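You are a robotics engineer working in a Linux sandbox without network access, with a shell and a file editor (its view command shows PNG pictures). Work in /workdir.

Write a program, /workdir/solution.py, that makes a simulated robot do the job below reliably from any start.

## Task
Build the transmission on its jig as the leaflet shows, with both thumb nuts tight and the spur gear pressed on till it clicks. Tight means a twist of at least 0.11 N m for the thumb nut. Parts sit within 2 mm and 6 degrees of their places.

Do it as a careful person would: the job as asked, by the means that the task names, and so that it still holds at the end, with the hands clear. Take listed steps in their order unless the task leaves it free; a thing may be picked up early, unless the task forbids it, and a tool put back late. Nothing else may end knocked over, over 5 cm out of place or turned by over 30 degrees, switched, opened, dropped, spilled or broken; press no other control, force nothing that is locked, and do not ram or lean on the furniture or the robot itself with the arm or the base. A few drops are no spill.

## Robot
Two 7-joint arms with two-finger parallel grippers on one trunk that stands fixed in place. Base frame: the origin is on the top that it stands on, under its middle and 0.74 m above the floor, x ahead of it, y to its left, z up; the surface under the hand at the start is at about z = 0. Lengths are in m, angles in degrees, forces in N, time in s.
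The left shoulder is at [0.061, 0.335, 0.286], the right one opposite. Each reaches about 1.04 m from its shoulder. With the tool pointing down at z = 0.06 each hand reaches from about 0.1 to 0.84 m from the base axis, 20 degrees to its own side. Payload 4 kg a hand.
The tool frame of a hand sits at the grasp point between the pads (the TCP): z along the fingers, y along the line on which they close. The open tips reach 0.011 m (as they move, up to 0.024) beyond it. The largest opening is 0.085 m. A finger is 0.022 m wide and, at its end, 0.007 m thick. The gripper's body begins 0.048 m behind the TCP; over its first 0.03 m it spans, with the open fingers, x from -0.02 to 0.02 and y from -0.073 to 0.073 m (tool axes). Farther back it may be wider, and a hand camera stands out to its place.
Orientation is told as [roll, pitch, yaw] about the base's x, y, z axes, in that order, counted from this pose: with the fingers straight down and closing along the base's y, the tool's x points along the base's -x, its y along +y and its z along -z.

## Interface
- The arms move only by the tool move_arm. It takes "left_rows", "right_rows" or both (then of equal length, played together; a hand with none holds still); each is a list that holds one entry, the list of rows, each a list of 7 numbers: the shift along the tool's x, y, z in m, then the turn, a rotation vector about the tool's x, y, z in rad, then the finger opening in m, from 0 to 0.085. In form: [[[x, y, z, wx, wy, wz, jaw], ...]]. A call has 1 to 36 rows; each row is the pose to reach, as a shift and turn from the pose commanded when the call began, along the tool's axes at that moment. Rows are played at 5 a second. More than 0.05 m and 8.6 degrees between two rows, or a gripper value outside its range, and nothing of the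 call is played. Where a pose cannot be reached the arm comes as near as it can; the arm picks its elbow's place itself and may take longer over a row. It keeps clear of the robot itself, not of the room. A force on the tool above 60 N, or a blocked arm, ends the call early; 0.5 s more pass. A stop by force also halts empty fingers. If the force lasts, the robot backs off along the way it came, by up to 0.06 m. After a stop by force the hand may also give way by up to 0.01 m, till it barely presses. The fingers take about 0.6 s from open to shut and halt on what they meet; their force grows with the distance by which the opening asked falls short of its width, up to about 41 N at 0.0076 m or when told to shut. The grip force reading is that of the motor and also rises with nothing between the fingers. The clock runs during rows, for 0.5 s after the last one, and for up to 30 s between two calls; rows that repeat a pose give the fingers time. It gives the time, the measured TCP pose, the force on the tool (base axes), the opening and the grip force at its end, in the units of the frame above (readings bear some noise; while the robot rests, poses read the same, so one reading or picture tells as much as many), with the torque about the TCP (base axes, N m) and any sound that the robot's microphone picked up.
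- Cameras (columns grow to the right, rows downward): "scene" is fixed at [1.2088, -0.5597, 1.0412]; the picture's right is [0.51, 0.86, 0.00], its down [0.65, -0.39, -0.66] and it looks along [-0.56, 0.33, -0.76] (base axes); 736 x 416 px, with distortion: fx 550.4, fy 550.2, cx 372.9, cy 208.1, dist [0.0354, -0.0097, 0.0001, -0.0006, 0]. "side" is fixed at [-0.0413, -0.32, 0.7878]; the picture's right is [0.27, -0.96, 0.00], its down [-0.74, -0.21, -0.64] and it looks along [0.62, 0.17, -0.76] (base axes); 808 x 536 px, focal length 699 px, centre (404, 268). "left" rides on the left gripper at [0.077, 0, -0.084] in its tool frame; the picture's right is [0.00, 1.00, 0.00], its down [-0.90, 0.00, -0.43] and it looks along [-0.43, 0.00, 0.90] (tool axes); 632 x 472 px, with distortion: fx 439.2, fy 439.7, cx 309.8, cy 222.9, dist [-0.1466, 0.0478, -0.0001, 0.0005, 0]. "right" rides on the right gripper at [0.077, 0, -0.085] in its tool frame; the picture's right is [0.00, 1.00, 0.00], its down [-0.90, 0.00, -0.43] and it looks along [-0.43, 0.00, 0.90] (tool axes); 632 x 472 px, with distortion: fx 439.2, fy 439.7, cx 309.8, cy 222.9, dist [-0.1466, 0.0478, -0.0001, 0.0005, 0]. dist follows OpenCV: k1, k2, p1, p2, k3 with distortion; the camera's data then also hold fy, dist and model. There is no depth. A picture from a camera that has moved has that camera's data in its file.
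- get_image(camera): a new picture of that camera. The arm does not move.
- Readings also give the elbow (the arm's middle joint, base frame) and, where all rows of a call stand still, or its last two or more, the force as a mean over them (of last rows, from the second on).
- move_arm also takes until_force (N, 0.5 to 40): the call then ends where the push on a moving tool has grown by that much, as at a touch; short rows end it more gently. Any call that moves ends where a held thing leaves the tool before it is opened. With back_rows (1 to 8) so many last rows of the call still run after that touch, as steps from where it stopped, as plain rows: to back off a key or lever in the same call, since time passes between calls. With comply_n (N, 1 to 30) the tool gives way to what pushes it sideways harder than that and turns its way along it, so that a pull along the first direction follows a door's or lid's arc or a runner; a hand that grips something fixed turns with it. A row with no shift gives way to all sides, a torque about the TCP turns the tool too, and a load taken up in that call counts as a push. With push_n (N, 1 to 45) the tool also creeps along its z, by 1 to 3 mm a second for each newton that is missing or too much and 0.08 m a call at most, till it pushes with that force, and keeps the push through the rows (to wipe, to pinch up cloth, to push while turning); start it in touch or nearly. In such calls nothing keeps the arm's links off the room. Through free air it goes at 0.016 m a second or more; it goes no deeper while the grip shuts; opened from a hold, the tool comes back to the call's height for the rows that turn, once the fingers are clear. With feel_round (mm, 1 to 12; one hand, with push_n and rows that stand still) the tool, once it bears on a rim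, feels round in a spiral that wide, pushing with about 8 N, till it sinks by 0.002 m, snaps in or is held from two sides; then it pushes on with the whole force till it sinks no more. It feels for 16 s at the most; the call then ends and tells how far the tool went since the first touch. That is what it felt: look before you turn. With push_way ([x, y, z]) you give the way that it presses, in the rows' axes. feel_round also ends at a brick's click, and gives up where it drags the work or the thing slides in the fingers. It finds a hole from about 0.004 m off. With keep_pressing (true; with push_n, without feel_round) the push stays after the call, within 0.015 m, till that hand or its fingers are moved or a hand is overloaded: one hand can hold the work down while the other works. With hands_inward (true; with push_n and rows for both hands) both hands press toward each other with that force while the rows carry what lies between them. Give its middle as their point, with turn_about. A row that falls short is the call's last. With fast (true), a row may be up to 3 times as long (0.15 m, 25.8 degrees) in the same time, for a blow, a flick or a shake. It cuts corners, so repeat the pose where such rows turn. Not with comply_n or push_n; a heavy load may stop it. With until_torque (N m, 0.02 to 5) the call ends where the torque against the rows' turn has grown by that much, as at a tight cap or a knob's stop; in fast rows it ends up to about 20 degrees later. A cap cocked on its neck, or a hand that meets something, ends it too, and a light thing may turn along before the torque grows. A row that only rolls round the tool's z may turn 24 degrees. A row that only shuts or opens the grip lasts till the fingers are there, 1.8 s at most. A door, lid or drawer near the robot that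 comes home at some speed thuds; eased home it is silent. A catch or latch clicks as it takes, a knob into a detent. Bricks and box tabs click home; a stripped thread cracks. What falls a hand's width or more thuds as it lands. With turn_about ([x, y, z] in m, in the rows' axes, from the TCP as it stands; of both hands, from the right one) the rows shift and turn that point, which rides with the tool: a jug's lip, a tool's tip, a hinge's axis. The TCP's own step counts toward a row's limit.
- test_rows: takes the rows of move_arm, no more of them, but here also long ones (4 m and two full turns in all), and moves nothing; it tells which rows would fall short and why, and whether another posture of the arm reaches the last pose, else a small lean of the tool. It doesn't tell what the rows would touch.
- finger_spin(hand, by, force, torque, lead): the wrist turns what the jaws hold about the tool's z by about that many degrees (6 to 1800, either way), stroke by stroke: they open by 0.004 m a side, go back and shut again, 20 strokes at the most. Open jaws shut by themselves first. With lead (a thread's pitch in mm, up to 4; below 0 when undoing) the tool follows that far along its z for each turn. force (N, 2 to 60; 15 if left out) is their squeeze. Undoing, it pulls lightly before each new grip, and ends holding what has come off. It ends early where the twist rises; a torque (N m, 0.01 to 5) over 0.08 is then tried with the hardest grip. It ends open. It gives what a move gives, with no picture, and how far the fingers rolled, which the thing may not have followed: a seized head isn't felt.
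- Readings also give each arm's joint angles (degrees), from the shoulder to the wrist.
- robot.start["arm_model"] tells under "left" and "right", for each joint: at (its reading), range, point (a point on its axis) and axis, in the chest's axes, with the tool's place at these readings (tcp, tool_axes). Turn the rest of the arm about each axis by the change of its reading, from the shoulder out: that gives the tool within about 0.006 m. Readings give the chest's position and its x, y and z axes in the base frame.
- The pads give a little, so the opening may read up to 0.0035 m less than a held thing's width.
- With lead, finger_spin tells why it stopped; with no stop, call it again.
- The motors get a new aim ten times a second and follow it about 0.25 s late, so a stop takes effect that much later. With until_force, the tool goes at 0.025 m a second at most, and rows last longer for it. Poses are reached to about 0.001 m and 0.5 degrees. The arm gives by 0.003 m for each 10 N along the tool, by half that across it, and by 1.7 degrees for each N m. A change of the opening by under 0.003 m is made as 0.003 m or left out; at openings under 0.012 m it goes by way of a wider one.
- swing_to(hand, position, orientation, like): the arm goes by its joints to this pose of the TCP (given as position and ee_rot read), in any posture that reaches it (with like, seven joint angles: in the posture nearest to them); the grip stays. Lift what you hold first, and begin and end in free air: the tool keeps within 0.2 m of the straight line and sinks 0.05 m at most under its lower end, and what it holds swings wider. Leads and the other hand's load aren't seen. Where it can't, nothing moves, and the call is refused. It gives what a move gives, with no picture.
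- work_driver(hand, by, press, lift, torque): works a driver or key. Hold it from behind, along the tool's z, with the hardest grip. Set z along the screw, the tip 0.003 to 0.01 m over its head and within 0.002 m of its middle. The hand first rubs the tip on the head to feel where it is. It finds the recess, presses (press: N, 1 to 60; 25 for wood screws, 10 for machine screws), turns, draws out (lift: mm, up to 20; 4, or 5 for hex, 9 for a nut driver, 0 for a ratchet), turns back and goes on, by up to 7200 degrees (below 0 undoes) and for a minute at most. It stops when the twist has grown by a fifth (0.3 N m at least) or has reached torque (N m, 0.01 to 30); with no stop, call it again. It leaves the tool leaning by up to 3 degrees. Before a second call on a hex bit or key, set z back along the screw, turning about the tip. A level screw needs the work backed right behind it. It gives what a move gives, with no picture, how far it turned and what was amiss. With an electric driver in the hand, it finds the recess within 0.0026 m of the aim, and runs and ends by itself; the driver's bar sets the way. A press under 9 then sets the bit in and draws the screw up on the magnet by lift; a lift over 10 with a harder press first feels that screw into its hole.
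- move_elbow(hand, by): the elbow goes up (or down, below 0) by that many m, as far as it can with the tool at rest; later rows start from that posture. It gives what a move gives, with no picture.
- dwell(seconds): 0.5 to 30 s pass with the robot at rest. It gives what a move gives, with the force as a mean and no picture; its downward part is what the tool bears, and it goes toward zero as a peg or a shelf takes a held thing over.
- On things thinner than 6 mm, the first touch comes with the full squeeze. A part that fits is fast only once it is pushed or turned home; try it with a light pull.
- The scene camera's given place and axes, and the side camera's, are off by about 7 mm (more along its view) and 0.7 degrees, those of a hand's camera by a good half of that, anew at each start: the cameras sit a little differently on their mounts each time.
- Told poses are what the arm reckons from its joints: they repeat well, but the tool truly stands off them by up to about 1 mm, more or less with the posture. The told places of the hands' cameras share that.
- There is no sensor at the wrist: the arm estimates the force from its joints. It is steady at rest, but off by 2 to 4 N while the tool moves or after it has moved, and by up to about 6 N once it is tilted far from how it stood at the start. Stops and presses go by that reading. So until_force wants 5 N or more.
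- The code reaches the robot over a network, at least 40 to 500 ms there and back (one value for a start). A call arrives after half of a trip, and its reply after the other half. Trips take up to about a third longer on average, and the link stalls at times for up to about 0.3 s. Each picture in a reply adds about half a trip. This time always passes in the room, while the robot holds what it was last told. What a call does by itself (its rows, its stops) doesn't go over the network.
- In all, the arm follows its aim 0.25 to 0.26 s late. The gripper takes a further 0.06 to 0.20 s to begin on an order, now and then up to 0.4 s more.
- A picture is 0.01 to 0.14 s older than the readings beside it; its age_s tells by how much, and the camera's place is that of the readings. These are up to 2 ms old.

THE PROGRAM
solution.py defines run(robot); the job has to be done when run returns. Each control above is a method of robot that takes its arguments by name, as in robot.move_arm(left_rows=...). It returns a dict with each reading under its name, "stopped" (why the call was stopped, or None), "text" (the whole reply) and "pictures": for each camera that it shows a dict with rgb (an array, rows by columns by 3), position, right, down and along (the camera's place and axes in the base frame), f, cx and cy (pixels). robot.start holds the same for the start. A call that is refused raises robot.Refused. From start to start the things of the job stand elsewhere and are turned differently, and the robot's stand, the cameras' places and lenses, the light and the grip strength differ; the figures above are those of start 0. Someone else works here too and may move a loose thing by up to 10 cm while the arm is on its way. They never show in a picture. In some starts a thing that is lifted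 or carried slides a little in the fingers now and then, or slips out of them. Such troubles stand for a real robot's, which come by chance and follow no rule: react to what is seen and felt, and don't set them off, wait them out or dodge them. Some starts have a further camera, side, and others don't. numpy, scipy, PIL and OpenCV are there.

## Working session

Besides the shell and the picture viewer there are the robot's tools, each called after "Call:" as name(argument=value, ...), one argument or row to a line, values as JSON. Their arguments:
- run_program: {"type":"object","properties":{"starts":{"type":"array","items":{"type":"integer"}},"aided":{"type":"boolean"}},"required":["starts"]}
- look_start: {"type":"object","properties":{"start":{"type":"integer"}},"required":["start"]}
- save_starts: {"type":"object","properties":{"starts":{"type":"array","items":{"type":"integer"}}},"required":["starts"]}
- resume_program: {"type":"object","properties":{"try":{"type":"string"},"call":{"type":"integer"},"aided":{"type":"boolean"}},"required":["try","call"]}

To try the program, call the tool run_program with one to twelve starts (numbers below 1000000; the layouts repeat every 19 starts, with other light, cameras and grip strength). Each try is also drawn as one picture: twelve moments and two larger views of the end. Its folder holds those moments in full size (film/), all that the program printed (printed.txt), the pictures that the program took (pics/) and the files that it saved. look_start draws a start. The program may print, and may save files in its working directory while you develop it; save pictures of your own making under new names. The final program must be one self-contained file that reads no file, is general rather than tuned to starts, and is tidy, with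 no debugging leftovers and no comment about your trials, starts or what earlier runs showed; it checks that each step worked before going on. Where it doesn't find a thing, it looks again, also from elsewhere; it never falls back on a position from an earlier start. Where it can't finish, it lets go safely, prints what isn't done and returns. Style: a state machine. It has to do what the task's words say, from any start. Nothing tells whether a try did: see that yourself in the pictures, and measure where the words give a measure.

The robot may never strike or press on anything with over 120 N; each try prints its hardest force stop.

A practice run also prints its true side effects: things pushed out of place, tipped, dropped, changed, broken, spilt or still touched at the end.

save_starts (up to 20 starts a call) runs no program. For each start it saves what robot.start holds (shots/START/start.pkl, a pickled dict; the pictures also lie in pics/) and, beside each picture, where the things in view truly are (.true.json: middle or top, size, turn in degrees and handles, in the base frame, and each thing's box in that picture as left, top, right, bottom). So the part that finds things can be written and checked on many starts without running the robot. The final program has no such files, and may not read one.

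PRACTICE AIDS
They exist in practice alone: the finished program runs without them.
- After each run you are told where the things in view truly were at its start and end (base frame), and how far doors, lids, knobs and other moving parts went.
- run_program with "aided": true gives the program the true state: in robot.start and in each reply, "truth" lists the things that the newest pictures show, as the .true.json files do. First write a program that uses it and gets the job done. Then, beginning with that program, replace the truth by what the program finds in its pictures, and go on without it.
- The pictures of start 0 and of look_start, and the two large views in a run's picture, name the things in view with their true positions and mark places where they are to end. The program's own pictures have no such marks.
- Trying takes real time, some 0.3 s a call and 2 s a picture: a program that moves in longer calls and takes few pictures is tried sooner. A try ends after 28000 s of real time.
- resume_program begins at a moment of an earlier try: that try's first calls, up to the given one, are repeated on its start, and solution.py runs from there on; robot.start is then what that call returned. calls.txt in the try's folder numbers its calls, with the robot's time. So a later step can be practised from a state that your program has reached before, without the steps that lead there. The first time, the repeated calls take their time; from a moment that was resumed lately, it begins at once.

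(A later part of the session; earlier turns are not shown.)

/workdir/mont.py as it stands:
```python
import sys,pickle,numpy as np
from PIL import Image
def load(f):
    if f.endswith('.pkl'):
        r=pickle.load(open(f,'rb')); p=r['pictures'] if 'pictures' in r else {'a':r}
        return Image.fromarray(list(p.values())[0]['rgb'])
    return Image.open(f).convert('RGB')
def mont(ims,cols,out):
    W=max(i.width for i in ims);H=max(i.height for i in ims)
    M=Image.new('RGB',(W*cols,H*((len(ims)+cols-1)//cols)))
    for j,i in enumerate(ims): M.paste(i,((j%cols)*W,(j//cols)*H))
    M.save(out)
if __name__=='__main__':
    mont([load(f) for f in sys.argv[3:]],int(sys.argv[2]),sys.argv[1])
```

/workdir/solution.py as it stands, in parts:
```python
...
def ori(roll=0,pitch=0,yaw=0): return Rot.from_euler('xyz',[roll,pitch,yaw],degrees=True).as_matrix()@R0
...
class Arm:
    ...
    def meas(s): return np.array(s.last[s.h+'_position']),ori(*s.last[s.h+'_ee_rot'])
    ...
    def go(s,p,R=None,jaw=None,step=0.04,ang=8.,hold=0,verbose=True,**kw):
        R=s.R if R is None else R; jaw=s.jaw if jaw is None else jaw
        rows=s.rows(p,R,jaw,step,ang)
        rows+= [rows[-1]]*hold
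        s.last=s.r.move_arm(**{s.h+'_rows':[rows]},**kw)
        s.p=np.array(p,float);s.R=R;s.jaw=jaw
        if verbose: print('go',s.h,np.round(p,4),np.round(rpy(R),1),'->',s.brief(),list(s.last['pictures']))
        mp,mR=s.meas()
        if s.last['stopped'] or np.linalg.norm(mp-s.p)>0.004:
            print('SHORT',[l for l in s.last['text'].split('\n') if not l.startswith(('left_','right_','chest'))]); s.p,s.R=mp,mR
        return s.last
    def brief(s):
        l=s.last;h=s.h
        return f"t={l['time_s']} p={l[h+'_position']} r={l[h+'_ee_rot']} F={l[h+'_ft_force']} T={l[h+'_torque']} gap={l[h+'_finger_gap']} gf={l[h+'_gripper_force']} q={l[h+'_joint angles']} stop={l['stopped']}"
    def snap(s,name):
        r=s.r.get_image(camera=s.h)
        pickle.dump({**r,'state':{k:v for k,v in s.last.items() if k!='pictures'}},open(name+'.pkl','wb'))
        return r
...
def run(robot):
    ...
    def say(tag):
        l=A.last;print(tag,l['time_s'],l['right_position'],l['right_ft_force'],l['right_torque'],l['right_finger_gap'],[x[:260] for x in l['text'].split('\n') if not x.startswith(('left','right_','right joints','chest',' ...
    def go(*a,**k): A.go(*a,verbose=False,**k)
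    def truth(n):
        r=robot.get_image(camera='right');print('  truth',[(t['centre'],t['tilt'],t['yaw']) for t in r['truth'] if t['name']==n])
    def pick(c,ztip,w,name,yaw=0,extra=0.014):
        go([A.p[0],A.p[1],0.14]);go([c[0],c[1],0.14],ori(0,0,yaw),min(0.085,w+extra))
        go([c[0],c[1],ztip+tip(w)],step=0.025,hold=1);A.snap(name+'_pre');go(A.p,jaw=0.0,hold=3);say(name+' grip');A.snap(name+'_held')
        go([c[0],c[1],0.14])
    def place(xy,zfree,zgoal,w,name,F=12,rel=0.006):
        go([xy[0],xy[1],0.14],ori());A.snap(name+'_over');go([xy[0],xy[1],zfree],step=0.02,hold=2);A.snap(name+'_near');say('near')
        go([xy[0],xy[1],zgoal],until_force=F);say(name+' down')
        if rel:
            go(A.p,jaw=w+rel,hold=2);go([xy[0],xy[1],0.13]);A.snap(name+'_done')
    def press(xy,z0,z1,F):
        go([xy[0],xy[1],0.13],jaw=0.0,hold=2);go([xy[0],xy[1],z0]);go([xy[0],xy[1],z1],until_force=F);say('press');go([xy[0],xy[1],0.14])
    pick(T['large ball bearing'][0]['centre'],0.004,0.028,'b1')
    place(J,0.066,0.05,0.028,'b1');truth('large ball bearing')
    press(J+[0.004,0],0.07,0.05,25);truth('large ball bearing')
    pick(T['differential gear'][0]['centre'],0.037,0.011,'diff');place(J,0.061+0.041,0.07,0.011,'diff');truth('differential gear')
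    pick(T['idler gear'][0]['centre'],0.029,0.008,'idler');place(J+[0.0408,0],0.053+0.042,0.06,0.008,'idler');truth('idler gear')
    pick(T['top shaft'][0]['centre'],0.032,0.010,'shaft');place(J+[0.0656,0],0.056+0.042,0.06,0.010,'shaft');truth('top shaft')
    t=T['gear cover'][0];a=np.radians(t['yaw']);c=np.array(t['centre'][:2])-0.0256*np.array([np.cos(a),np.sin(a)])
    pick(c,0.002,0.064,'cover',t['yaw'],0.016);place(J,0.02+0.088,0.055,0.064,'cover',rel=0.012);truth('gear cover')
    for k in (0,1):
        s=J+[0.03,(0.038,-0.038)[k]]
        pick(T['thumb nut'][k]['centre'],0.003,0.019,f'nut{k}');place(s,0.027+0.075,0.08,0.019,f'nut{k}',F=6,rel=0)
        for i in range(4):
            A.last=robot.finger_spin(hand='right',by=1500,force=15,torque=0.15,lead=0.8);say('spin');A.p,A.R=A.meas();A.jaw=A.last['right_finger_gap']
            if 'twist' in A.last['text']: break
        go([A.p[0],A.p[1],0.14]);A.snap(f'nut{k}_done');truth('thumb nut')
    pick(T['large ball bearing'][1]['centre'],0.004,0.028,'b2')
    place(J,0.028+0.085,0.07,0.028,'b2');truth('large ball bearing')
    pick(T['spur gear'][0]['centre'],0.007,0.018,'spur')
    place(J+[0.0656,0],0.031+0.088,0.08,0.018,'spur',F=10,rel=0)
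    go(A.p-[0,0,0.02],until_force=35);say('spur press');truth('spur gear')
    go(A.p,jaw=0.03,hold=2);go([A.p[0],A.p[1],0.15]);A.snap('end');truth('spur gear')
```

```bash
cd /workdir; python3 - <<'EOF'
import pickle,glob
R=[(pickle.load(open(f,'rb'))['state'],f) for f in glob.glob('runs/006_start7/*.pkl')]
for s,f in sorted(R,key=lambda r:r[0]['time_s'])[:32]:
    if 'near' in f or 'held' in f: continue
    print(f.split('/')[-1][:-4].ljust(12),s['time_s'],s['right_position'],s['right_joint angles'],s['right_elbow'])
EOF
grep SHORT runs/006_start7/printed.txt | sed -n 5,9p | cut -c1-330;  python3 -c "
from mont import *
d='runs/006_start7/'
mont([load(d+n+'.pkl').crop((110,40,510,440)).point(lambda v:255*(v/255)**0.7) for n in ('b1_over','b1_near','diff_near','idler_done','shaft_done','cover_held','cover_near','cover_done')],4,'v/a.png')
"
```

```text
b1_pre       6.0 [0.6282, -0.1799, 0.0277] [166.0, -68.5, 119.9, 75.8, 59.8, 68.7, 129.6] [0.4409, -0.4099, 0.445]
b1_over      11.0 [0.5141, -0.0705, 0.1403] [174.3, -53.9, 114.5, 86.4, 50.6, 72.6, 113.4] [0.3959, -0.3489, 0.539]
b1_done      17.2 [0.5156, -0.0694, 0.1302] [174.0, -56.1, 112.7, 86.7, 53.3, 73.1, 111.8] [0.4059, -0.352, 0.5252]
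diff_pre     27.2 [0.3064, -0.1974, 0.0625] [158.9, -44.2, 113.0, 137.2, 65.4, 44.6, 84.3] [0.335, -0.4211, 0.592]
diff_over    32.7 [0.5155, -0.0704, 0.1391] [173.8, -55.9, 111.8, 85.7, 52.7, 74.9, 112.4] [0.4051, -0.353, 0.5272]
diff_done    38.9 [0.5151, -0.0697, 0.1301] [173.8, -56.9, 111.6, 86.2, 53.8, 74.3, 111.6] [0.4092, -0.3529, 0.52]
idler_pre    43.4 [0.3795, -0.138, 0.053] [167.0, -51.6, 116.1, 120.9, 62.8, 52.1, 90.9] [0.381, -0.3889, 0.5509]
idler_over   48.6 [0.5564, -0.0693, 0.14] [175.5, -58.8, 112.7, 77.0, 53.6, 78.3, 117.8] [0.417, -0.3441, 0.5092]
idler_done   54.7 [0.5558, -0.0705, 0.1303] [175.0, -60.1, 111.7, 78.0, 55.4, 78.0, 116.7] [0.4219, -0.3481, 0.5011]
shaft_pre    60.5 [0.3035, -0.1078, 0.056] [175.4, -49.4, 113.7, 128.9, 65.5, 49.7, 73.8] [0.3761, -0.341, 0.5639]
shaft_over   66.9 [0.5809, -0.0702, 0.1402] [175.5, -63.1, 107.9, 71.6, 58.7, 83.3, 119.1] [0.4329, -0.346, 0.481]
shaft_done   73.3 [0.5806, -0.0689, 0.1309] [175.4, -64.3, 107.3, 72.4, 60.2, 82.8, 118.1] [0.436, -0.347, 0.474]
cover_pre    78.2 [0.7369, -0.2184, 0.0199] [171.0, -79.9, 112.6, 43.5, 66.5, 82.3, 139.2] [0.4701, -0.3808, 0.3649]
cover_over   83.9 [0.5147, -0.0698, 0.14] [172.7, -58.4, 106.8, 86.5, 57.0, 77.5, 109.3] [0.4142, -0.362, 0.511]
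cover_done   90.8 [0.5162, -0.0699, 0.1303] [172.6, -59.5, 107.0, 86.8, 58.0, 77.0, 109.1] [0.4181, -0.3631, 0.505]
nut0_pre     94.3 [0.5001, -0.0388, 0.1375] [175.3, -70.2, 90.2, 85.6, 70.4, 91.1, 98.3] [0.4529, -0.35, 0.4341]
nut0_over    98.5 [0.51, -0.0377, 0.1377] [175.3, -68.8, 92.9, 84.1, 68.8, 88.9, 100.8] [0.4499, -0.3501, 0.4439]
nut0_done    110.5 [0.5238, -0.0381, 0.14] [175.4, -69.7, 92.1, 81.2, 69.4, 90.1, 103.0] [0.4521, -0.3501, 0.438]
nut1_pre     115.1 [0.3991, -0.1104, 0.0264] [166.6, -74.6, 97.8, 116.3, 79.5, 76.6, 79.4] [0.456, -0.411, 0.4041]
SHORT ['time_s: 52.2', "right joints allow a turn about the tool's z of: [290.0, -60.0]", "stopped in row 1 (right hand): the force on the tool changed by as much as was asked; the commanded pose now lies on the row's line, as far along as the tool got"]
SHORT ['time_s: 70.8', "right joints allow a turn about the tool's z of: [290.0, -60.0]", "stopped in row 1 (right hand): the force on the tool changed by as much as was asked; the commanded pose now lies on the row's line, as far along as the tool got"]
SHORT ['time_s: 88.2', "right joints allow a turn about the tool's z of: [280.0, -70.0]", "stopped in row 2 (right hand): the force on the tool changed by as much as was asked; the commanded pose now lies on the row's line, as far along as the tool got"]
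SHORT ['time_s: 93.5', 'right hand out of reach, approached as far as the arm can: row 2 (row 2: joint 1 at its end (1 is at the shoulder); short by 0.032 m and 0.0 degrees)', "right joints allow a turn about the tool's z of: [270.0, -70.0]"]
SHORT ['time_s: 94.3', 'right hand out of reach, approached as far as the arm can: row 1 (row 1: joint 1 at its end (1 is at the shoulder); short by 0.019 m and 0.0 degrees)', "right joints allow a turn about the tool's z of: [270.0, -70.0]"]
```

View /workdir/v/a.png

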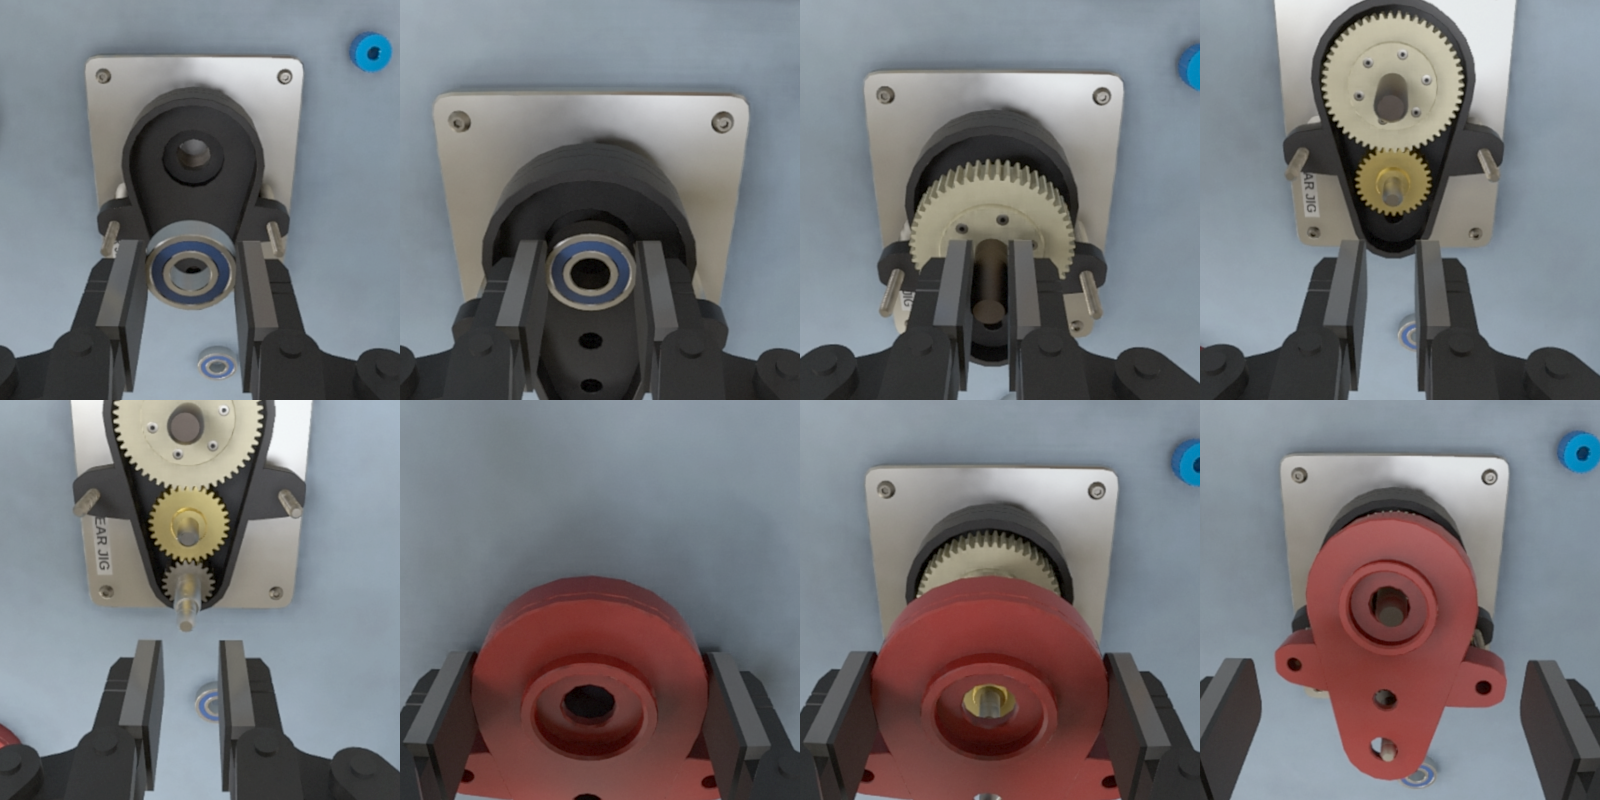

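```bash
cd /workdir
python3 - <<'EOF'
import pickle,numpy as np
for s in range(19):
    d=pickle.load(open(f'shots/{s}/start.pkl','rb'))
    print(s,'L',np.round(d['left_joint angles']).astype(int),np.round(d['left_elbow'],2),'R',np.round(d['right_joint angles']).astype(int),np.round(d['right_elbow'],2))
EOF
grep -h "left" runs/005_start9/printed.txt | head -3 | cut -c1-520; grep -h "left" runs/003_start0/printed.txt | head -1 | cut -c1-320
```

```text
0 L [  7  20 -30  84  10  78 143] [0.2  0.32 0.68] R [-41  37 -83  90  37  86 136] [ 0.24 -0.5   0.62]
1 L [  3  22 -38  82  13  81 140] [0.21 0.33 0.68] R [ -9  19 -44  90  14  77 142] [ 0.19 -0.36  0.68]
2 L [ 17  10 -24  84   4  86 139] [0.13 0.31 0.7 ] R [-39  30 -76  82  29  90 145] [ 0.21 -0.47  0.65]
3 L [ 12   8 -27  87   4  86 141] [0.12 0.33 0.7 ] R [-29  29 -66  82  27  86 144] [ 0.23 -0.44  0.66]
4 L [  8  18 -24  88   7  76 147] [0.18 0.32 0.69] R [-38  19 -76  87  18  88 142] [ 0.16 -0.42  0.69]
5 L [ 21  10 -20  85   4  86 139] [0.13 0.31 0.7 ] R [-35  34 -72  91  33  79 139] [ 0.24 -0.47  0.64]
6 L [  7  22 -32  83  12  79 140] [0.21 0.32 0.68] R [-47  38 -89  92  38  87 137] [ 0.22 -0.52  0.62]
7 L [ 23  12 -19  82   4  87 138] [0.14 0.3  0.7 ] R [122 -29  76  97  28  91 132] [ 0.17 -0.49  0.66]
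8 L [ 11  24 -30  85  13  73 138] [0.23 0.3  0.67] R [-31  34 -69  89  32  79 140] [ 0.25 -0.46  0.64]
9 L [ 17  23 -22  80   8  79 141] [0.21 0.29 0.67] R [-37  28 -70  85  26  85 147] [ 0.21 -0.45  0.66]
10 L [ 11  24 -30  83  12  76 138] [0.23 0.3  0.67] R [119 -29  73  98  28  91 133] [ 0.17 -0.5   0.66]
11 L [ 25  13 -18  86   4  82 136] [0.15 0.3  0.7 ] R [-53  38 -93  93  38  89 138] [ 0.2  -0.54  0.62]
12 L [ -3  16 -34  92   9  75 148] [0.17 0.34 0.69] R [-24  34 -63  86  30  79 139] [ 0.26 -0.43  0.64]
13 L [  4  24 -38  87  15  74 137] [0.23 0.33 0.67] R [-25  32 -61  88  28  77 141] [ 0.25 -0.43  0.65]
14 L [ -5  19 -43  83  12  83 142] [0.19 0.35 0.69] R [-44  32 -82  85  31  90 143] [ 0.21 -0.49  0.65]
15 L [-10  18 -47  84  13  83 143] [0.19 0.36 0.69] R [-33  29 -63  92  26  75 146] [ 0.22 -0.44  0.66]
16 L [  1  24 -42  83  16  79 136] [0.23 0.33 0.67] R [-44  42 -87  96  42  84 133] [ 0.25 -0.53  0.61]
17 L [  8  22 -31  87  12  74 140] [0.22 0.32 0.68] R [120 -30  74  98  29  90 132] [ 0.17 -0.5   0.65]
18 L [ 18  34 -20  61  11  86 145] [0.29 0.26 0.63] R [-36  34 -73  91  33  80 140] [ 0.24 -0.47  0.64]
go left [0.3  0.05 0.32] [  0.   0. -90.] -> t=5.0 p=[0.2997, 0.0504, 0.3196] r=[0.3, 0.0, -90.2] F=[-1.7, 0.7, 0.1] T=[-0.14, -0.21, 0.09] gap=0.0852 gf=0.0 q=[-4.1, 41.1, -99.0, 93.5, 40.9, 93.3, 175.3] stop=None []
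go left [0.3  0.02 0.28] [  0. -62. -90.] -> t=7.0 p=[0.2987, 0.0321, 0.3134] r=[0.4, -7.2, -90.4] F=[-0.7, 1.4, -0.5] T=[-0.21, -0.19, 0.06] gap=0.0852 gf=0.0 q=[-7.0, 45.1, -105.0, 97.3, 44.8, 88.2, 171.6] stop=stopped in row 3 (left hand): the arm was blocked (forearm on something outside); the commanded pose is now the measured one []
SHORT ['time_s: 7.0', "left joints allow a turn about the tool's z of: [20.0, -360.0]", 'the left forearm leant on something, up to 41 N', 'stops so far: 1', 'stopped in row 3 (left hand): the arm was blocked (forearm on something outside); the commanded pose is now the measured one'] ['stopped', 'text', 'time_s', 'left_position', 'left_ee_rot', 'left_ft_force', 'left_torque', 'left_finger_gap', 'left_gripper_force', 'left_joint angles', 'left_elbow', 'right_position', 'right_ee_rot', 'right_ft_force', 'right_torqu
go left [0.25 0.3  0.45] [  0.   0. -30.] -> t=4.3 p=[0.3113, 0.2328, 0.4041] r=[0.6, 0.2, -20.2] F=[1.7, 1.0, 1.2] T=[0.01, 0.35, -0.11] gap=0.0853 gf=0.0 q=[54.4, -7.7, 27.7, 95.0, 4.1, 92.1, 173.4] stop=stopped in row 7 (left hand): the arm was blocked (upper arm on something outside); the commanded pose is now the 
```

```bash
cd /workdir; grep -E "^near" runs/006_start7/printed.txt | head -5 | cut -c1-100; python3 - <<'EOF'
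s=open('solution.py').read()
s=s.replace("""    pick(T['large ball bearing'][0]['centre'],0.004,0.028,'b1')
""","""    L=Arm(robot,'left');L.go([0.36,0.29,0.47],ori(0,0,25))
    A.last=robot.swing_to(hand='right',position=[0.42,-0.2,0.3],orientation=[0,0,0],like=[-10,25,-30,90,15,75,140]);say('swing');print(A.brief());A.p,A.R=A.meas()
    pick(T['large ball bearing'][0]['centre'],0.004,0.028,'b1')
""")
s=s.replace("""    pick(c,0.002,0.064,'cover',t['yaw'],0.016);place(J,0.02+0.088,0.055,0.064,'cover',rel=0.012);truth('gear cover')
""","""    go([0.6,-0.2,0.14],ori(0,0,-90))
    pick(c,0.002,0.064,'cover',t['yaw']+180,0.016)
    go([J[0],J[1],0.14],ori(0,0,180));t=[t for t in A.snap('cover_over')['truth'] if t['name']=='gear cover'][0];print(t)
    go([J[0],J[1],0.108],ori(0,0,180-t['yaw']),step=0.02,hold=2);A.snap('cover_near');say('near')
    go([J[0],J[1],0.055],until_force=8);say('cover down');A.snap('cover_down');truth('gear cover')
    go(A.p,jaw=0.076,hold=2);go([J[0],J[1],0.14]);truth('gear cover');go(A.p,ori(0,0,-90));go(A.p,ori())
    print(A.brief());A.last=robot.move_elbow(hand='right',by=0.3);say('elbow');print(A.brief())
""")
s=s.replace("print(tag,l['time_s'],l['right_position'],l['right_ft_force'],l['right_torque'],l['right_finger_gap'],","print(tag,l['time_s'],l['right_position'],l['right_ft_force'],l['right_torque'],l['right_finger_gap'],np.round(l['right_joint angles']).astype(int),")
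s=s.replace("print('SHORT',","(s.last['stopped'] is None) and print('SHORT',")
s=s.replace("if 'twist' in A.last['text']: break","if 'twist' in A.last['text'] or 'nothing' in A.last['text']: break")
open('solution.py','w').write(s)
EOF
```

```text
near 13.0 [0.5148, -0.0702, 0.0664] [-0.3, 0.1, 0.5] [0.15, -0.03, 0.04] 0.0275 []
near 34.3 [0.5149, -0.0701, 0.1013] [0.6, 0.9, 0.0] [-0.04, 0.17, 0.09] 0.0112 []
near 50.5 [0.5562, -0.0697, 0.0948] [0.9, -0.2, 0.6] [0.07, 0.17, 0.11] 0.0079 []
near 68.8 [0.5799, -0.0703, 0.0978] [0.8, 0.4, 0.0] [-0.02, 0.07, 0.11] 0.0099 []
near 85.5 [0.5148, -0.0693, 0.1079] [0.0, 0.0, 0.1] [0.15, 0.11, 0.14] 0.0649 []
```

Call:
run_program(
  starts=[7],
  aided=true,
)

```text
start 7: the program ran to its end; ended at 539 s after 162 calls; force stops 0; side effects: none; picture: runs/007_start7/film.png
truly, at the start (base frame, m): differential gear middle [0.307, -0.197, 0.029], turned 105.0 degrees; idler gear middle [0.379, -0.138, 0.02], turned -45.0 degrees; top shaft middle [0.303, -0.108, 0.03], turned 2.0 degrees; large ball bearing middle [0.628, -0.18, 0.004], turned -125.0 degrees; large ball bearing middle [0.685, -0.054, 0.004], turned -60.0 degrees; gear cover middle [0.762, -0.224, 0.01], turned -10.0 degrees; thumb nut middle [0.467, 0.017, 0.007], turned -97.0 degrees; thumb nut middle [0.4, -0.111, 0.007], turned -163.0 degrees; spur gear middle [0.501, -0.208, 0.008], turned 23.0 degrees; gear block middle [0.35, -0.025, 0.011], turned 0.0 degrees; leaflet middle [0.59, 0.192, 0.133], turned -2.0 degrees
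truly, at the end (base frame, m): differential gear middle [0.514, -0.07, 0.05], turned 104.0 degrees; idler gear middle [0.555, -0.07, 0.046], turned -45.0 degrees; top shaft middle [0.58, -0.07, 0.056], turned 3.0 degrees; large ball bearing middle [0.514, -0.07, 0.033], turned -127.0 degrees; large ball bearing middle [0.515, -0.069, 0.077], turned -67.0 degrees; gear cover middle [0.54, -0.07, 0.054], turned 0.0 degrees; thumb nut middle [0.544, -0.032, 0.065], turned -112.0 degrees; thumb nut middle [0.544, -0.108, 0.065], turned 134.0 degrees; spur gear middle [0.58, -0.07, 0.081], turned 20.0 degrees; leaflet middle [0.59, 0.192, 0.133], turned -2.0 degrees; gear block middle [0.35, -0.025, 0.011], turned 0.0 degrees
0', 'strokes: 6']
spin 450.2 [0.5442, -0.1084, 0.0908] [-0.3, 0.8, 0.7] [-0.06, 0.05, 0.12] 0.0284 [  49   48   44   87  -38   59 -166] ['fingers rolled: 900.0', 'strokes: 6']
spin 499.3 [0.5448, -0.1088, 0.0896] [0.2, -0.4, 0.6] [0.15, 0.05, 0.02] 0.0284 [ 25  43   1  86  -1  51 -25] ['fingers rolled: 425.0', 'strokes: 5', 'stopped: the twist at the wrist rose to the torque asked for']
  truth [([0.544, -0.032, 0.065], 0, -112.0), ([0.544, -0.108, 0.065], 0, 134.0)]
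SHORT ['time_s: 507.6', 'right hand out of reach, approached as far as the arm can: row 23 (row 23: joint 7 at its end (1 is at the shoulder); short by 0.005 m and 6.0 degrees)', "right joints allow a turn about the tool's z of: [0.0, -350.0]"]
b2 grip 511.3 [0.6851, -0.0546, 0.0281] [1.1, 0.8, 1.6] [-0.08, 0.18, 0.17] 0.0275 [  44   82   85   45  -81   92 -172] []
SHORT ['time_s: 513.0', 'right hand out of reach, approached as far as the arm can: row 3 (row 3: joint 7 at its end (1 is at the shoulder); short by 0.011 m and 0.0 degrees)', "right joints allow a turn about the tool's z of: [0.0, -350.0]"]
near 516.3 [0.515, -0.0696, 0.1132] [-0.5, 0.4, 0.4] [-0.02, 0.03, 0.22] 0.0275 [  68   76   99   88  -76   99 -158] []
b2 down 518.2 [0.5155, -0.0696, 0.1003] [-0.6, 1.5, 0.0] [-0.11, -0.14, 0.19] 0.0275 [  68   77   98   88  -78   98 -158] ["stopped in row 2 (right hand): the force on the tool changed by as much as was asked; the commanded pose now lies on the row's line, as far along as the tool got"]
  truth [([0.514, -0.07, 0.033], 0, -127.0), ([0.515, -0.069, 0.077], 1, -67.0)]
spur grip 527.1 [0.5003, -0.2086, 0.0323] [-0.2, 1.0, 1.4] [-0.13, -0.14, 0.19] 0.0176 [  59   81   94  106  -80   91 -133] []
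near 531.8 [0.5799, -0.0702, 0.1199] [0.5, 0.8, -0.1] [-0.02, 0.1, 0.18] 0.0176 [  59   76   96   73  -78  100 -164] []
spur down 533.8 [0.5801, -0.0701, 0.106] [0.1, 1.1, 1.1] [-0.19, 0.0, 0.12] 0.0176 [  59   77   96   74  -79   99 -164] ["stopped in row 1 (right hand): the force on the tool changed by as much as was asked; the commanded pose now lies on the row's line, as far along as the tool got"]
SHORT ['time_s: 535.2', "right joints allow a turn about the tool's z of: [10.0, -360.0]"]
spur press 535.2 [0.5821, -0.0699, 0.104] [-4.7, -1.7, 29.1] [-0.18, 0.01, 0.15] 0.0176 [  60   77   95   75  -79   98 -163] []
  truth [([0.582, -0.07, 0.081], 2, 21.0)]
SHORT ['time_s: 538.4', "right joints allow a turn about the tool's z of: [10.0, -360.0]"]
  truth [([0.58, -0.07, 0.081], 0, 20.0)]
```

```bash
cd /workdir; d=$(ls -d runs/*_start7 | tail -1); grep -v -E "^SHORT| grip " $d/printed.txt | sed 's/the force on the tool changed by as much as was asked; the commanded pose now lies on the row.s line, as far along as the tool got/F/' | cut -c1-330 | head -42
```

```text
go left [0.36 0.29 0.47] [ 0.  0. 25.] -> t=2.1 p=[0.3595, 0.2907, 0.4703] r=[0.0, -0.1, 25.0] F=[0.0, 0.7, 0.2] T=[-0.14, -0.04, 0.12] gap=0.0851 gf=0.1 q=[3.4, -0.4, -3.8, 77.0, 0.0, 103.4, 147.8] stop=None []
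swing 8.8 [0.42, -0.2002, 0.2998] [1.4, -0.1, 0.7] [0.03, 0.22, 0.13] 0.0851 [-10  15 -38  94   9  74 150] []
t=8.8 p=[0.42, -0.2002, 0.2998] r=[0.0, 0.2, 0.0] F=[1.4, -0.1, 0.7] T=[0.03, 0.22, 0.13] gap=0.0851 gf=0.0 q=[-10.3, 14.8, -38.3, 94.2, 9.4, 74.5, 150.4] stop=None
near 20.9 [0.5156, -0.0698, 0.0665] [-0.1, 0.8, 0.5] [-0.05, 0.0, 0.13] 0.0275 [ 13  48 -28  88  27  51 129] []
b1 down 22.5 [0.516, -0.0701, 0.0616] [-0.3, 0.0, 0.2] [0.12, -0.08, 0.18] 0.0275 [ 13  48 -28  88  27  50 129] ["stopped in row 1 (right hand): F"]
  truth [([0.514, -0.07, 0.035], 4, -127.0), ([0.685, -0.054, 0.004], 0, -60.0)]
press 29.2 [0.5192, -0.0696, 0.0615] [-3.8, -3.2, 22.7] [-0.13, 0.5, 0.26] 0.0 [ 13  49 -28  87  28  51 129] []
  truth [([0.514, -0.07, 0.033], 0, -127.0), ([0.685, -0.054, 0.004], 0, -60.0)]
near 42.4 [0.5149, -0.0701, 0.1016] [0.5, -0.5, -0.1] [0.18, 0.04, 0.12] 0.0112 [ 12  46 -31  86  26  56 130] []
diff down 44.6 [0.5151, -0.07, 0.0833] [0.7, 0.0, 1.3] [0.09, 0.18, 0.14] 0.0112 [ 12  47 -31  87  27  54 129] ["stopped in row 1 (right hand): F"]
  truth [([0.515, -0.07, 0.05], 0, 105.0)]
near 58.5 [0.5561, -0.0698, 0.0945] [0.7, 0.5, 1.0] [-0.02, 0.17, 0.06] 0.0079 [ 11  50 -32  78  28  60 132] []
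idler down 60.5 [0.5552, -0.0703, 0.0793] [0.9, 0.6, 2.1] [0.01, 0.21, 0.23] 0.0079 [ 11  51 -32  79  29  58 132] ["stopped in row 1 (right hand): F"]
  truth [([0.555, -0.07, 0.046], 0, -45.0)]
near 75.7 [0.5816, -0.0694, 0.0981] [0.1, 0.8, -0.4] [-0.05, 0.02, 0.15] 0.0099 [ 11  52 -33  72  29  64 134] []
shaft down 77.7 [0.5809, -0.0702, 0.0822] [-1.0, -1.4, 2.4] [-0.03, 0.04, 0.09] 0.0099 [ 11  54 -32  72  30  62 134] ["stopped in row 1 (right hand): F"]
  truth [([0.58, -0.07, 0.056], 0, 2.0)]
{'name': 'gear cover', 'centre': [0.542, -0.07, 0.13], 'size': [0.116, 0.093, 0.019], 'yaw': -1.0, 'tilt': 0, 'foot_top_z': [0.12, 0.14]}
near 97.0 [0.5151, -0.0697, 0.1079] [0.3, 0.8, -0.2] [0.1, -0.05, -0.01] 0.0649 [ 34  40   7  87  -6  53 -24] []
cover down 99.5 [0.5154, -0.0685, 0.0776] [0.3, -0.7, 0.8] [0.21, 0.24, 0.0] 0.0649 [ 34  43   7  89  -6  48 -24] ["stopped in row 2 (right hand): F"]
  truth [([0.539, -0.069, 0.077], 19, -2.0)]
  truth [([0.54, -0.071, 0.071], 10, -2.0)]
t=108.9 p=[0.5154, -0.0711, 0.1394] r=[0.1, 0.4, 0.1] F=[0.7, -0.6, 0.1] T=[0.26, 0.18, 0.07] gap=0.0759 gf=0.0 q=[7.3, 44.7, -39.9, 83.1, 29.9, 63.4, 127.5] stop=None
elbow 110.8 [0.5149, -0.0703, 0.1403] [0.1, -0.4, 0.0] [0.13, -0.07, 0.06] 0.0759 [ 24  39  -9  84   6  59 146] ['right hand out of reach, approached as far as the arm can: row 1']
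t=110.8 p=[0.5149, -0.0703, 0.1403] r=[0.0, 0.5, 0.0] F=[0.1, -0.4, 0.0] T=[0.13, -0.07, 0.06] gap=0.0759 gf=0.0 q=[24.4, 38.7, -8.6, 83.7, 6.0, 58.6, 145.7] stop=None
near 122.7 [0.5449, -0.0325, 0.1022] [-0.1, 0.7, 0.6] [0.06, -0.16, 0.05] 0.0187 [ 27  47  -8  75   7  59 144] []
nut0 down 124.4 [0.5438, -0.0326, 0.0905] [-0.4, -0.2, 1.5] [0.1, -0.12, 0.13] 0.0187 [ 27  48  -8  76   7  58 143] ["stopped in row 1 (right hand): F"]
spin 187.8 [0.5446, -0.033, 0.0888] [1.0, -0.1, 0.2] [0.15, 0.18, 0.11] 0.0284 [  50   51   37   77  -32   63 -139] ['fingers rolled: 1030.0', 'strokes: 6']
spin 258.3 [0.5455, -0.0326, 0.0866] [-0.5, 1.0, -0.4] [-0.06, -0.15, 0.05] 0.0284 [  52   52   40   78  -36   64 -167] ['fingers rolled: 930.0', 'strokes: 6']
spin 292.9 [0.5451, -0.0329, 0.0862] [-0.2, 0.1, 0.5] [0.06, -0.09, -0.04] 0.0284 [ 32  47   2  77  -3  56 -36] ['fingers rolled: 193.0', 'strokes: 4', 'stopped: the twist at the wrist rose to the torque asked for']
  truth [([0.544, -0.032, 0.065], 0, -112.0), ([0.4, -0.111, 0.007], 0, -163.0)]
near 308.8 [0.545, -0.1079, 0.1019] [-0.7, 0.8, 0.7] [0.04, -0.01, 0.17] 0.0185 [  56   54   60   86  -49   69 -167] []
nut1 down 310.4 [0.5455, -0.1078, 0.0947] [-1.3, 1.0, 0.9] [-0.09, -0.17, 0.08] 0.0185 [  56   55   61   87  -50   69 -166] ["stopped in row 1 (right hand): F"]
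spin 380.1 [0.5442, -0.1085, 0.0927] [0.7, 1.6, 1.4] [-0.16, 0.02, 0.14] 0.0284 [  50   49   46   87  -38   61 -165] ['fingers rolled: 890.0', 'strokes: 6']
spin 450.2 [0.5442, -0.1084, 0.0908] [-0.3, 0.8, 0.7] [-0.06, 0.05, 0.12] 0.0284 [  49   48   44   87  -38   59 -166] ['fingers rolled: 900.0', 'strokes: 6']
spin 499.3 [0.5448, -0.1088, 0.0896] [0.2, -0.4, 0.6] [0.15, 0.05, 0.02] 0.0284 [ 25  43   1  86  -1  51 -25] ['fingers rolled: 425.0', 'strokes: 5', 'stopped: the twist at the wrist rose to the torque asked for']
  truth [([0.544, -0.032, 0.065], 0, -112.0), ([0.544, -0.108, 0.065], 0, 134.0)]
near 516.3 [0.515, -0.0696, 0.1132] [-0.5, 0.4, 0.4] [-0.02, 0.03, 0.22] 0.0275 [  68   76   99   88  -76   99 -158] []
b2 down 518.2 [0.5155, -0.0696, 0.1003] [-0.6, 1.5, 0.0] [-0.11, -0.14, 0.19] 0.0275 [  68   77   98   88  -78   98 -158] ["stopped in row 2 (right hand): F"]
  truth [([0.514, -0.07, 0.033], 0, -127.0), ([0.515, -0.069, 0.077], 1, -67.0)]
near 531.8 [0.5799, -0.0702, 0.1199] [0.5, 0.8, -0.1] [-0.02, 0.1, 0.18] 0.0176 [  59   76   96   73  -78  100 -164] []
spur down 533.8 [0.5801, -0.0701, 0.106] [0.1, 1.1, 1.1] [-0.19, 0.0, 0.12] 0.0176 [  59   77   96   74  -79   99 -164] ["stopped in row 1 (right hand): F"]
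```

```bash
cd /workdir
cat lib0.py > solution.py; cat >> solution.py <<'EOF'
def run(robot):
    A=Arm(robot,'right')
    J=np.array([0.515,-0.070])
    def say(tag):
        l=A.last;print(tag,l['time_s'],l['right_position'],l['right_ft_force'],l['right_torque'],l['right_finger_gap'],[x[:200] for x in l['text'].split('\n') if not x.startswith(('left_','right_pos','right_ee','right_ft','right_tor','right_fin','right_gri','right_joint','right_elb','right joints','chest','time','stops so'))])
    def go(*a,**k): A.go(*a,verbose=False,**k)
    def truth(n):
        r=robot.get_image(camera='right');print('  truth',[(t['centre'],t['tilt'],t['yaw']) for t in r['truth'] if t['name']==n])
    def push(F,n=10,**k):
        A.last=robot.move_arm(right_rows=[[[0,0,0,0,0,0,A.jaw]]*n],push_n=F,**k);say(f'push{F}');A.p,_=A.meas()
    A.last=robot.swing_to(hand='right',position=[0.55,-0.07,0.16],orientation=[0,0,0],like=[20,40,-10,80,10,60,140]);A.p,A.R=A.meas()
    A.snap('a');go([0.58,-0.11,0.11],ori(0,-40,0));A.snap('b');go([0.58,-0.07,0.16],ori())
    s=J+[0.0656,0]
    go([*s,0.12],jaw=0.0,hold=2);go([*s,0.10],until_force=5);say('touch')
    for F in (10,20,30,40,45): push(F);truth('spur gear')
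    go([*s,0.15],ori());say('up');truth('spur gear');truth('top shaft')
    go([*J,0.15],jaw=0.015,hold=2);go([*J,0.112]);go([*J,0.09],until_force=5);say('touch')
    for F in (5,10,15,20,30,40): push(F);truth('large ball bearing')
    go([*J,0.15],ori());say('up');truth('large ball bearing');A.snap('c')
    s=J+[0.03,-0.038]
    go([*s,0.15],ori(0,0,-90),jaw=0.028);go([*s,0.086]);truth('thumb nut')
    for tq in (0.11,0.15,0.2,0.3,0.4,0.6):
        A.last=robot.finger_spin(hand='right',by=90,force=15,torque=tq,lead=1.5);say(f'spin{tq}');truth('thumb nut')
EOF
```

```text
(no output)
```

Call:
resume_program(
  try="007_start7",
  call=162,
  aided=true,
)

```text
start 7: the program ran to its end; ended at 685 s after 53 calls; force stops 1, the hardest at 60 N; side effects: none; picture: runs/008_start7/film.png
truly, at the start (base frame, m): differential gear middle [0.307, -0.197, 0.029], turned 105.0 degrees; idler gear middle [0.379, -0.138, 0.02], turned -45.0 degrees; top shaft middle [0.303, -0.108, 0.03], turned 2.0 degrees; large ball bearing middle [0.628, -0.18, 0.004], turned -125.0 degrees; large ball bearing middle [0.685, -0.054, 0.004], turned -60.0 degrees; gear cover middle [0.762, -0.224, 0.01], turned -10.0 degrees; thumb nut middle [0.467, 0.017, 0.007], turned -97.0 degrees; thumb nut middle [0.4, -0.111, 0.007], turned -163.0 degrees; spur gear middle [0.501, -0.208, 0.008], turned 23.0 degrees; gear block middle [0.35, -0.025, 0.011], turned 0.0 degrees; leaflet middle [0.59, 0.192, 0.133], turned -2.0 degrees
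truly, at the end (base frame, m): differential gear middle [0.514, -0.07, 0.05], turned 103.0 degrees; idler gear middle [0.555, -0.07, 0.046], turned -45.0 degrees; top shaft middle [0.58, -0.07, 0.056], turned 3.0 degrees; large ball bearing middle [0.514, -0.07, 0.033], turned -127.0 degrees; large ball bearing middle [0.514, -0.07, 0.062], turned -69.0 degrees; gear cover middle [0.54, -0.07, 0.054], turned 0.0 degrees; thumb nut middle [0.544, -0.032, 0.065], turned -112.0 degrees; thumb nut middle [0.544, -0.108, 0.065], turned 106.0 degrees; spur gear middle [0.58, -0.07, 0.08], turned 20.0 degrees; gear block middle [0.35, -0.025, 0.011], turned 0.0 degrees; leaflet middle [0.59, 0.192, 0.133], turned -2.0 degrees
passed its limit at 60 N (the readings are from after the stop); the commanded pose is now the measured one']
  truth [([0.514, -0.07, 0.033], 0, -127.0), ([0.515, -0.07, 0.062], 0, -68.0)]
push40 598.5 [0.5167, -0.0671, 0.0908] [-8.5, -3.6, 38.0] [-0.4, 0.44, 0.03] 0.0161 ['right_mean force: [-8.27, -3.51, 33.47]']
  truth [([0.514, -0.07, 0.033], 0, -127.0), ([0.515, -0.07, 0.062], 0, -68.0)]
SHORT ['time_s: 599.8', "right joints allow a turn about the tool's z of: [360.0, -70.0]", 'stops so far: 1, the hardest at 60 N']
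up 599.8 [0.5139, -0.0721, 0.1278] [-0.4, 1.3, 0.2] [-0.33, -0.08, 0.04] 0.0143 []
  truth [([0.514, -0.07, 0.033], 0, -127.0), ([0.514, -0.07, 0.062], 0, -69.0)]
  truth [([0.544, -0.032, 0.065], 0, -112.0), ([0.544, -0.108, 0.065], 0, 134.0)]
spin0.11 615.5 [0.5446, -0.1087, 0.0855] [0.4, 1.3, -0.3] [-0.18, 0.11, 0.1] 0.0284 ['right_mean force: [0.47, 1.26, -0.38]', 'fingers rolled: 1.0', 'strokes: 2', 'stopped: the twist at the wrist rose to the torque asked for']
  truth [([0.544, -0.032, 0.065], 0, -112.0), ([0.544, -0.108, 0.065], 0, 134.0)]
spin0.15 626.9 [0.5446, -0.1086, 0.0853] [0.1, 1.1, 0.2] [-0.15, 0.07, 0.12] 0.0284 ['right_mean force: [0.11, 1.2, 0.23]', 'fingers rolled: 1.0', 'strokes: 2', 'stopped: the twist at the wrist rose to the torque asked for']
  truth [([0.544, -0.032, 0.065], 0, -112.0), ([0.544, -0.108, 0.065], 0, 133.0)]
spin0.2 638.5 [0.5449, -0.1082, 0.0854] [0.2, 0.7, 0.4] [-0.07, 0.03, 0.13] 0.0284 ['right_mean force: [0.23, 0.75, 0.52]', 'fingers rolled: 2.0', 'strokes: 2', 'stopped: the twist at the wrist rose to the torque asked for']
  truth [([0.544, -0.032, 0.065], 0, -112.0), ([0.544, -0.108, 0.065], 0, 127.0)]
spin0.3 660.5 [0.5449, -0.1084, 0.0852] [-0.8, 1.4, 0.0] [-0.2, -0.17, 0.09] 0.0284 ['right_mean force: [-0.83, 1.28, 0.03]', 'fingers rolled: 73.0', 'strokes: 4', 'stopped: the twist at the wrist rose to the torque asked for']
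  truth [([0.544, -0.032, 0.065], 0, -112.0), ([0.544, -0.108, 0.065], 0, 108.0)]
spin0.4 669.5 [0.5448, -0.1085, 0.085] [-0.2, 1.3, 0.6] [-0.14, -0.01, 0.15] 0.0284 ['right_mean force: [-0.23, 1.44, 0.51]', 'fingers rolled: 90.0', 'strokes: 2']
  truth [([0.544, -0.032, 0.065], 0, -112.0), ([0.544, -0.108, 0.065], 0, 107.0)]
spin0.6 684.5 [0.5443, -0.1087, 0.0848] [-1.0, 1.6, 0.8] [-0.19, -0.12, 0.11] 0.0284 ['right_mean force: [-0.69, 1.68, 0.61]', 'fingers rolled: 90.0', 'strokes: 2']
  truth [([0.544, -0.032, 0.065], 0, -112.0), ([0.544, -0.108, 0.065], 0, 106.0)]
```

```bash
cd /workdir; d=$(ls -d runs/*_start7 | tail -1); grep -v -E "^SHORT| grip " $d/printed.txt | sed 's/the force on the tool changed by as much as was asked; the commanded pose now lies on the row.s line, as far along as the tool got/F/' | cut -c1-330 | head -30; python3 mont.py v/a.png 3 $d/a.pkl $d/b.pkl $d/c.pkl
```

```text
touch 562.6 [0.5806, -0.0697, 0.1131] [0.8, 1.1, 2.1] [-0.02, 0.07, 0.11] 0.0 ["stopped in row 1 (right hand): F"]
push10 565.2 [0.581, -0.0692, 0.1131] [-0.5, 0.6, 10.0] [-0.06, 0.15, 0.12] 0.0 ['right_mean force: [-0.53, 0.53, 9.09]']
  truth [([0.58, -0.07, 0.081], 0, 20.0)]
push20 568.1 [0.5814, -0.0688, 0.113] [-3.1, -0.1, 19.0] [-0.11, 0.33, 0.22] 0.0 ['right_mean force: [-2.98, -0.28, 18.89]']
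  truth [([0.581, -0.07, 0.081], 0, 20.0)]
push30 570.9 [0.582, -0.0689, 0.1121] [-6.0, -2.0, 29.7] [-0.27, 0.45, 0.28] 0.0 ['right_mean force: [-5.77, -1.76, 28.63]', 'heard: snap']
  truth [([0.581, -0.07, 0.08], 1, 20.0)]
push40 573.8 [0.5823, -0.0688, 0.1121] [-9.5, -4.0, 40.5] [-0.34, 0.59, 0.28] 0.0 ['right_mean force: [-9.08, -3.79, 39.08]']
  truth [([0.581, -0.07, 0.08], 1, 20.0)]
push45 576.6 [0.5825, -0.0687, 0.1122] [-11.0, -4.9, 45.3] [-0.36, 0.65, 0.27] 0.0 ['right_mean force: [-10.88, -4.84, 44.59]']
  truth [([0.581, -0.069, 0.08], 1, 20.0)]
up 577.6 [0.5784, -0.0708, 0.1213] [0.2, 1.3, 0.1] [-0.13, 0.03, 0.03] 0.0 []
  truth [([0.58, -0.07, 0.08], 0, 20.0)]
  truth [([0.58, -0.07, 0.056], 0, 3.0)]
touch 581.6 [0.5154, -0.0704, 0.1058] [-0.7, 0.7, 1.9] [-0.04, -0.07, 0.17] 0.0147 ["stopped in row 1 (right hand): F"]
push5 584.3 [0.5155, -0.0703, 0.1058] [-1.3, 0.2, 4.9] [-0.07, -0.03, 0.21] 0.0147 ['right_mean force: [-1.27, 0.26, 4.66]']
  truth [([0.514, -0.07, 0.033], 0, -127.0), ([0.515, -0.069, 0.077], 0, -67.0)]
push10 587.1 [0.5159, -0.0701, 0.1058] [-2.6, -0.7, 10.3] [-0.14, 0.01, 0.2] 0.0147 ['right_mean force: [-2.53, -0.62, 9.81]']
  truth [([0.514, -0.07, 0.033], 0, -127.0), ([0.515, -0.069, 0.077], 1, -67.0)]
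push15 590.0 [0.5167, -0.0697, 0.1057] [-3.4, -1.0, 14.7] [-0.1, -0.08, 0.12] 0.0147 ['right_mean force: [-3.28, -0.98, 14.29]']
  truth [([0.514, -0.07, 0.033], 0, -127.0), ([0.516, -0.069, 0.077], 0, -67.0)]
push20 592.8 [0.5168, -0.0696, 0.1037] [-4.3, -2.2, 19.7] [-0.13, 0.01, 0.08] 0.0152 ['right_mean force: [-4.03, -1.68, 19.1]']
  truth [([0.514, -0.07, 0.033], 0, -127.0), ([0.516, -0.068, 0.075], 0, -67.0)]
push30 595.2 [0.5158, -0.0697, 0.0911] [0.2, 0.5, 1.2] [-0.13, 0.1, 0.08] 0.0112 ['right_mean force: [-5.9, -2.61, 23.63]', 'stopped in row 8 (right hand): the force on the tool passed its limit at 60 N (the readings are from after the stop); the commanded pose is now the measured one']
  truth [([0.514, -0.07, 0.033], 0, -127.0), ([0.515, -0.07, 0.062], 0, -68.0)]
push40 598.5 [0.5167, -0.0671, 0.0908] [-8.5, -3.6, 38.0] [-0.4, 0.44, 0.03] 0.0161 ['right_mean force: [-8.27, -3.51, 33.47]']
  truth [([0.514, -0.07, 0.033], 0, -127.0), ([0.515, -0.07, 0.062], 0, -68.0)]
up 599.8 [0.5139, -0.0721, 0.1278] [-0.4, 1.3, 0.2] [-0.33, -0.08, 0.04] 0.0143 []
  truth [([0.514, -0.07, 0.033], 0, -127.0), ([0.514, -0.07, 0.062], 0, -69.0)]
  truth [([0.544, -0.032, 0.065], 0, -112.0), ([0.544, -0.108, 0.065], 0, 134.0)]
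```

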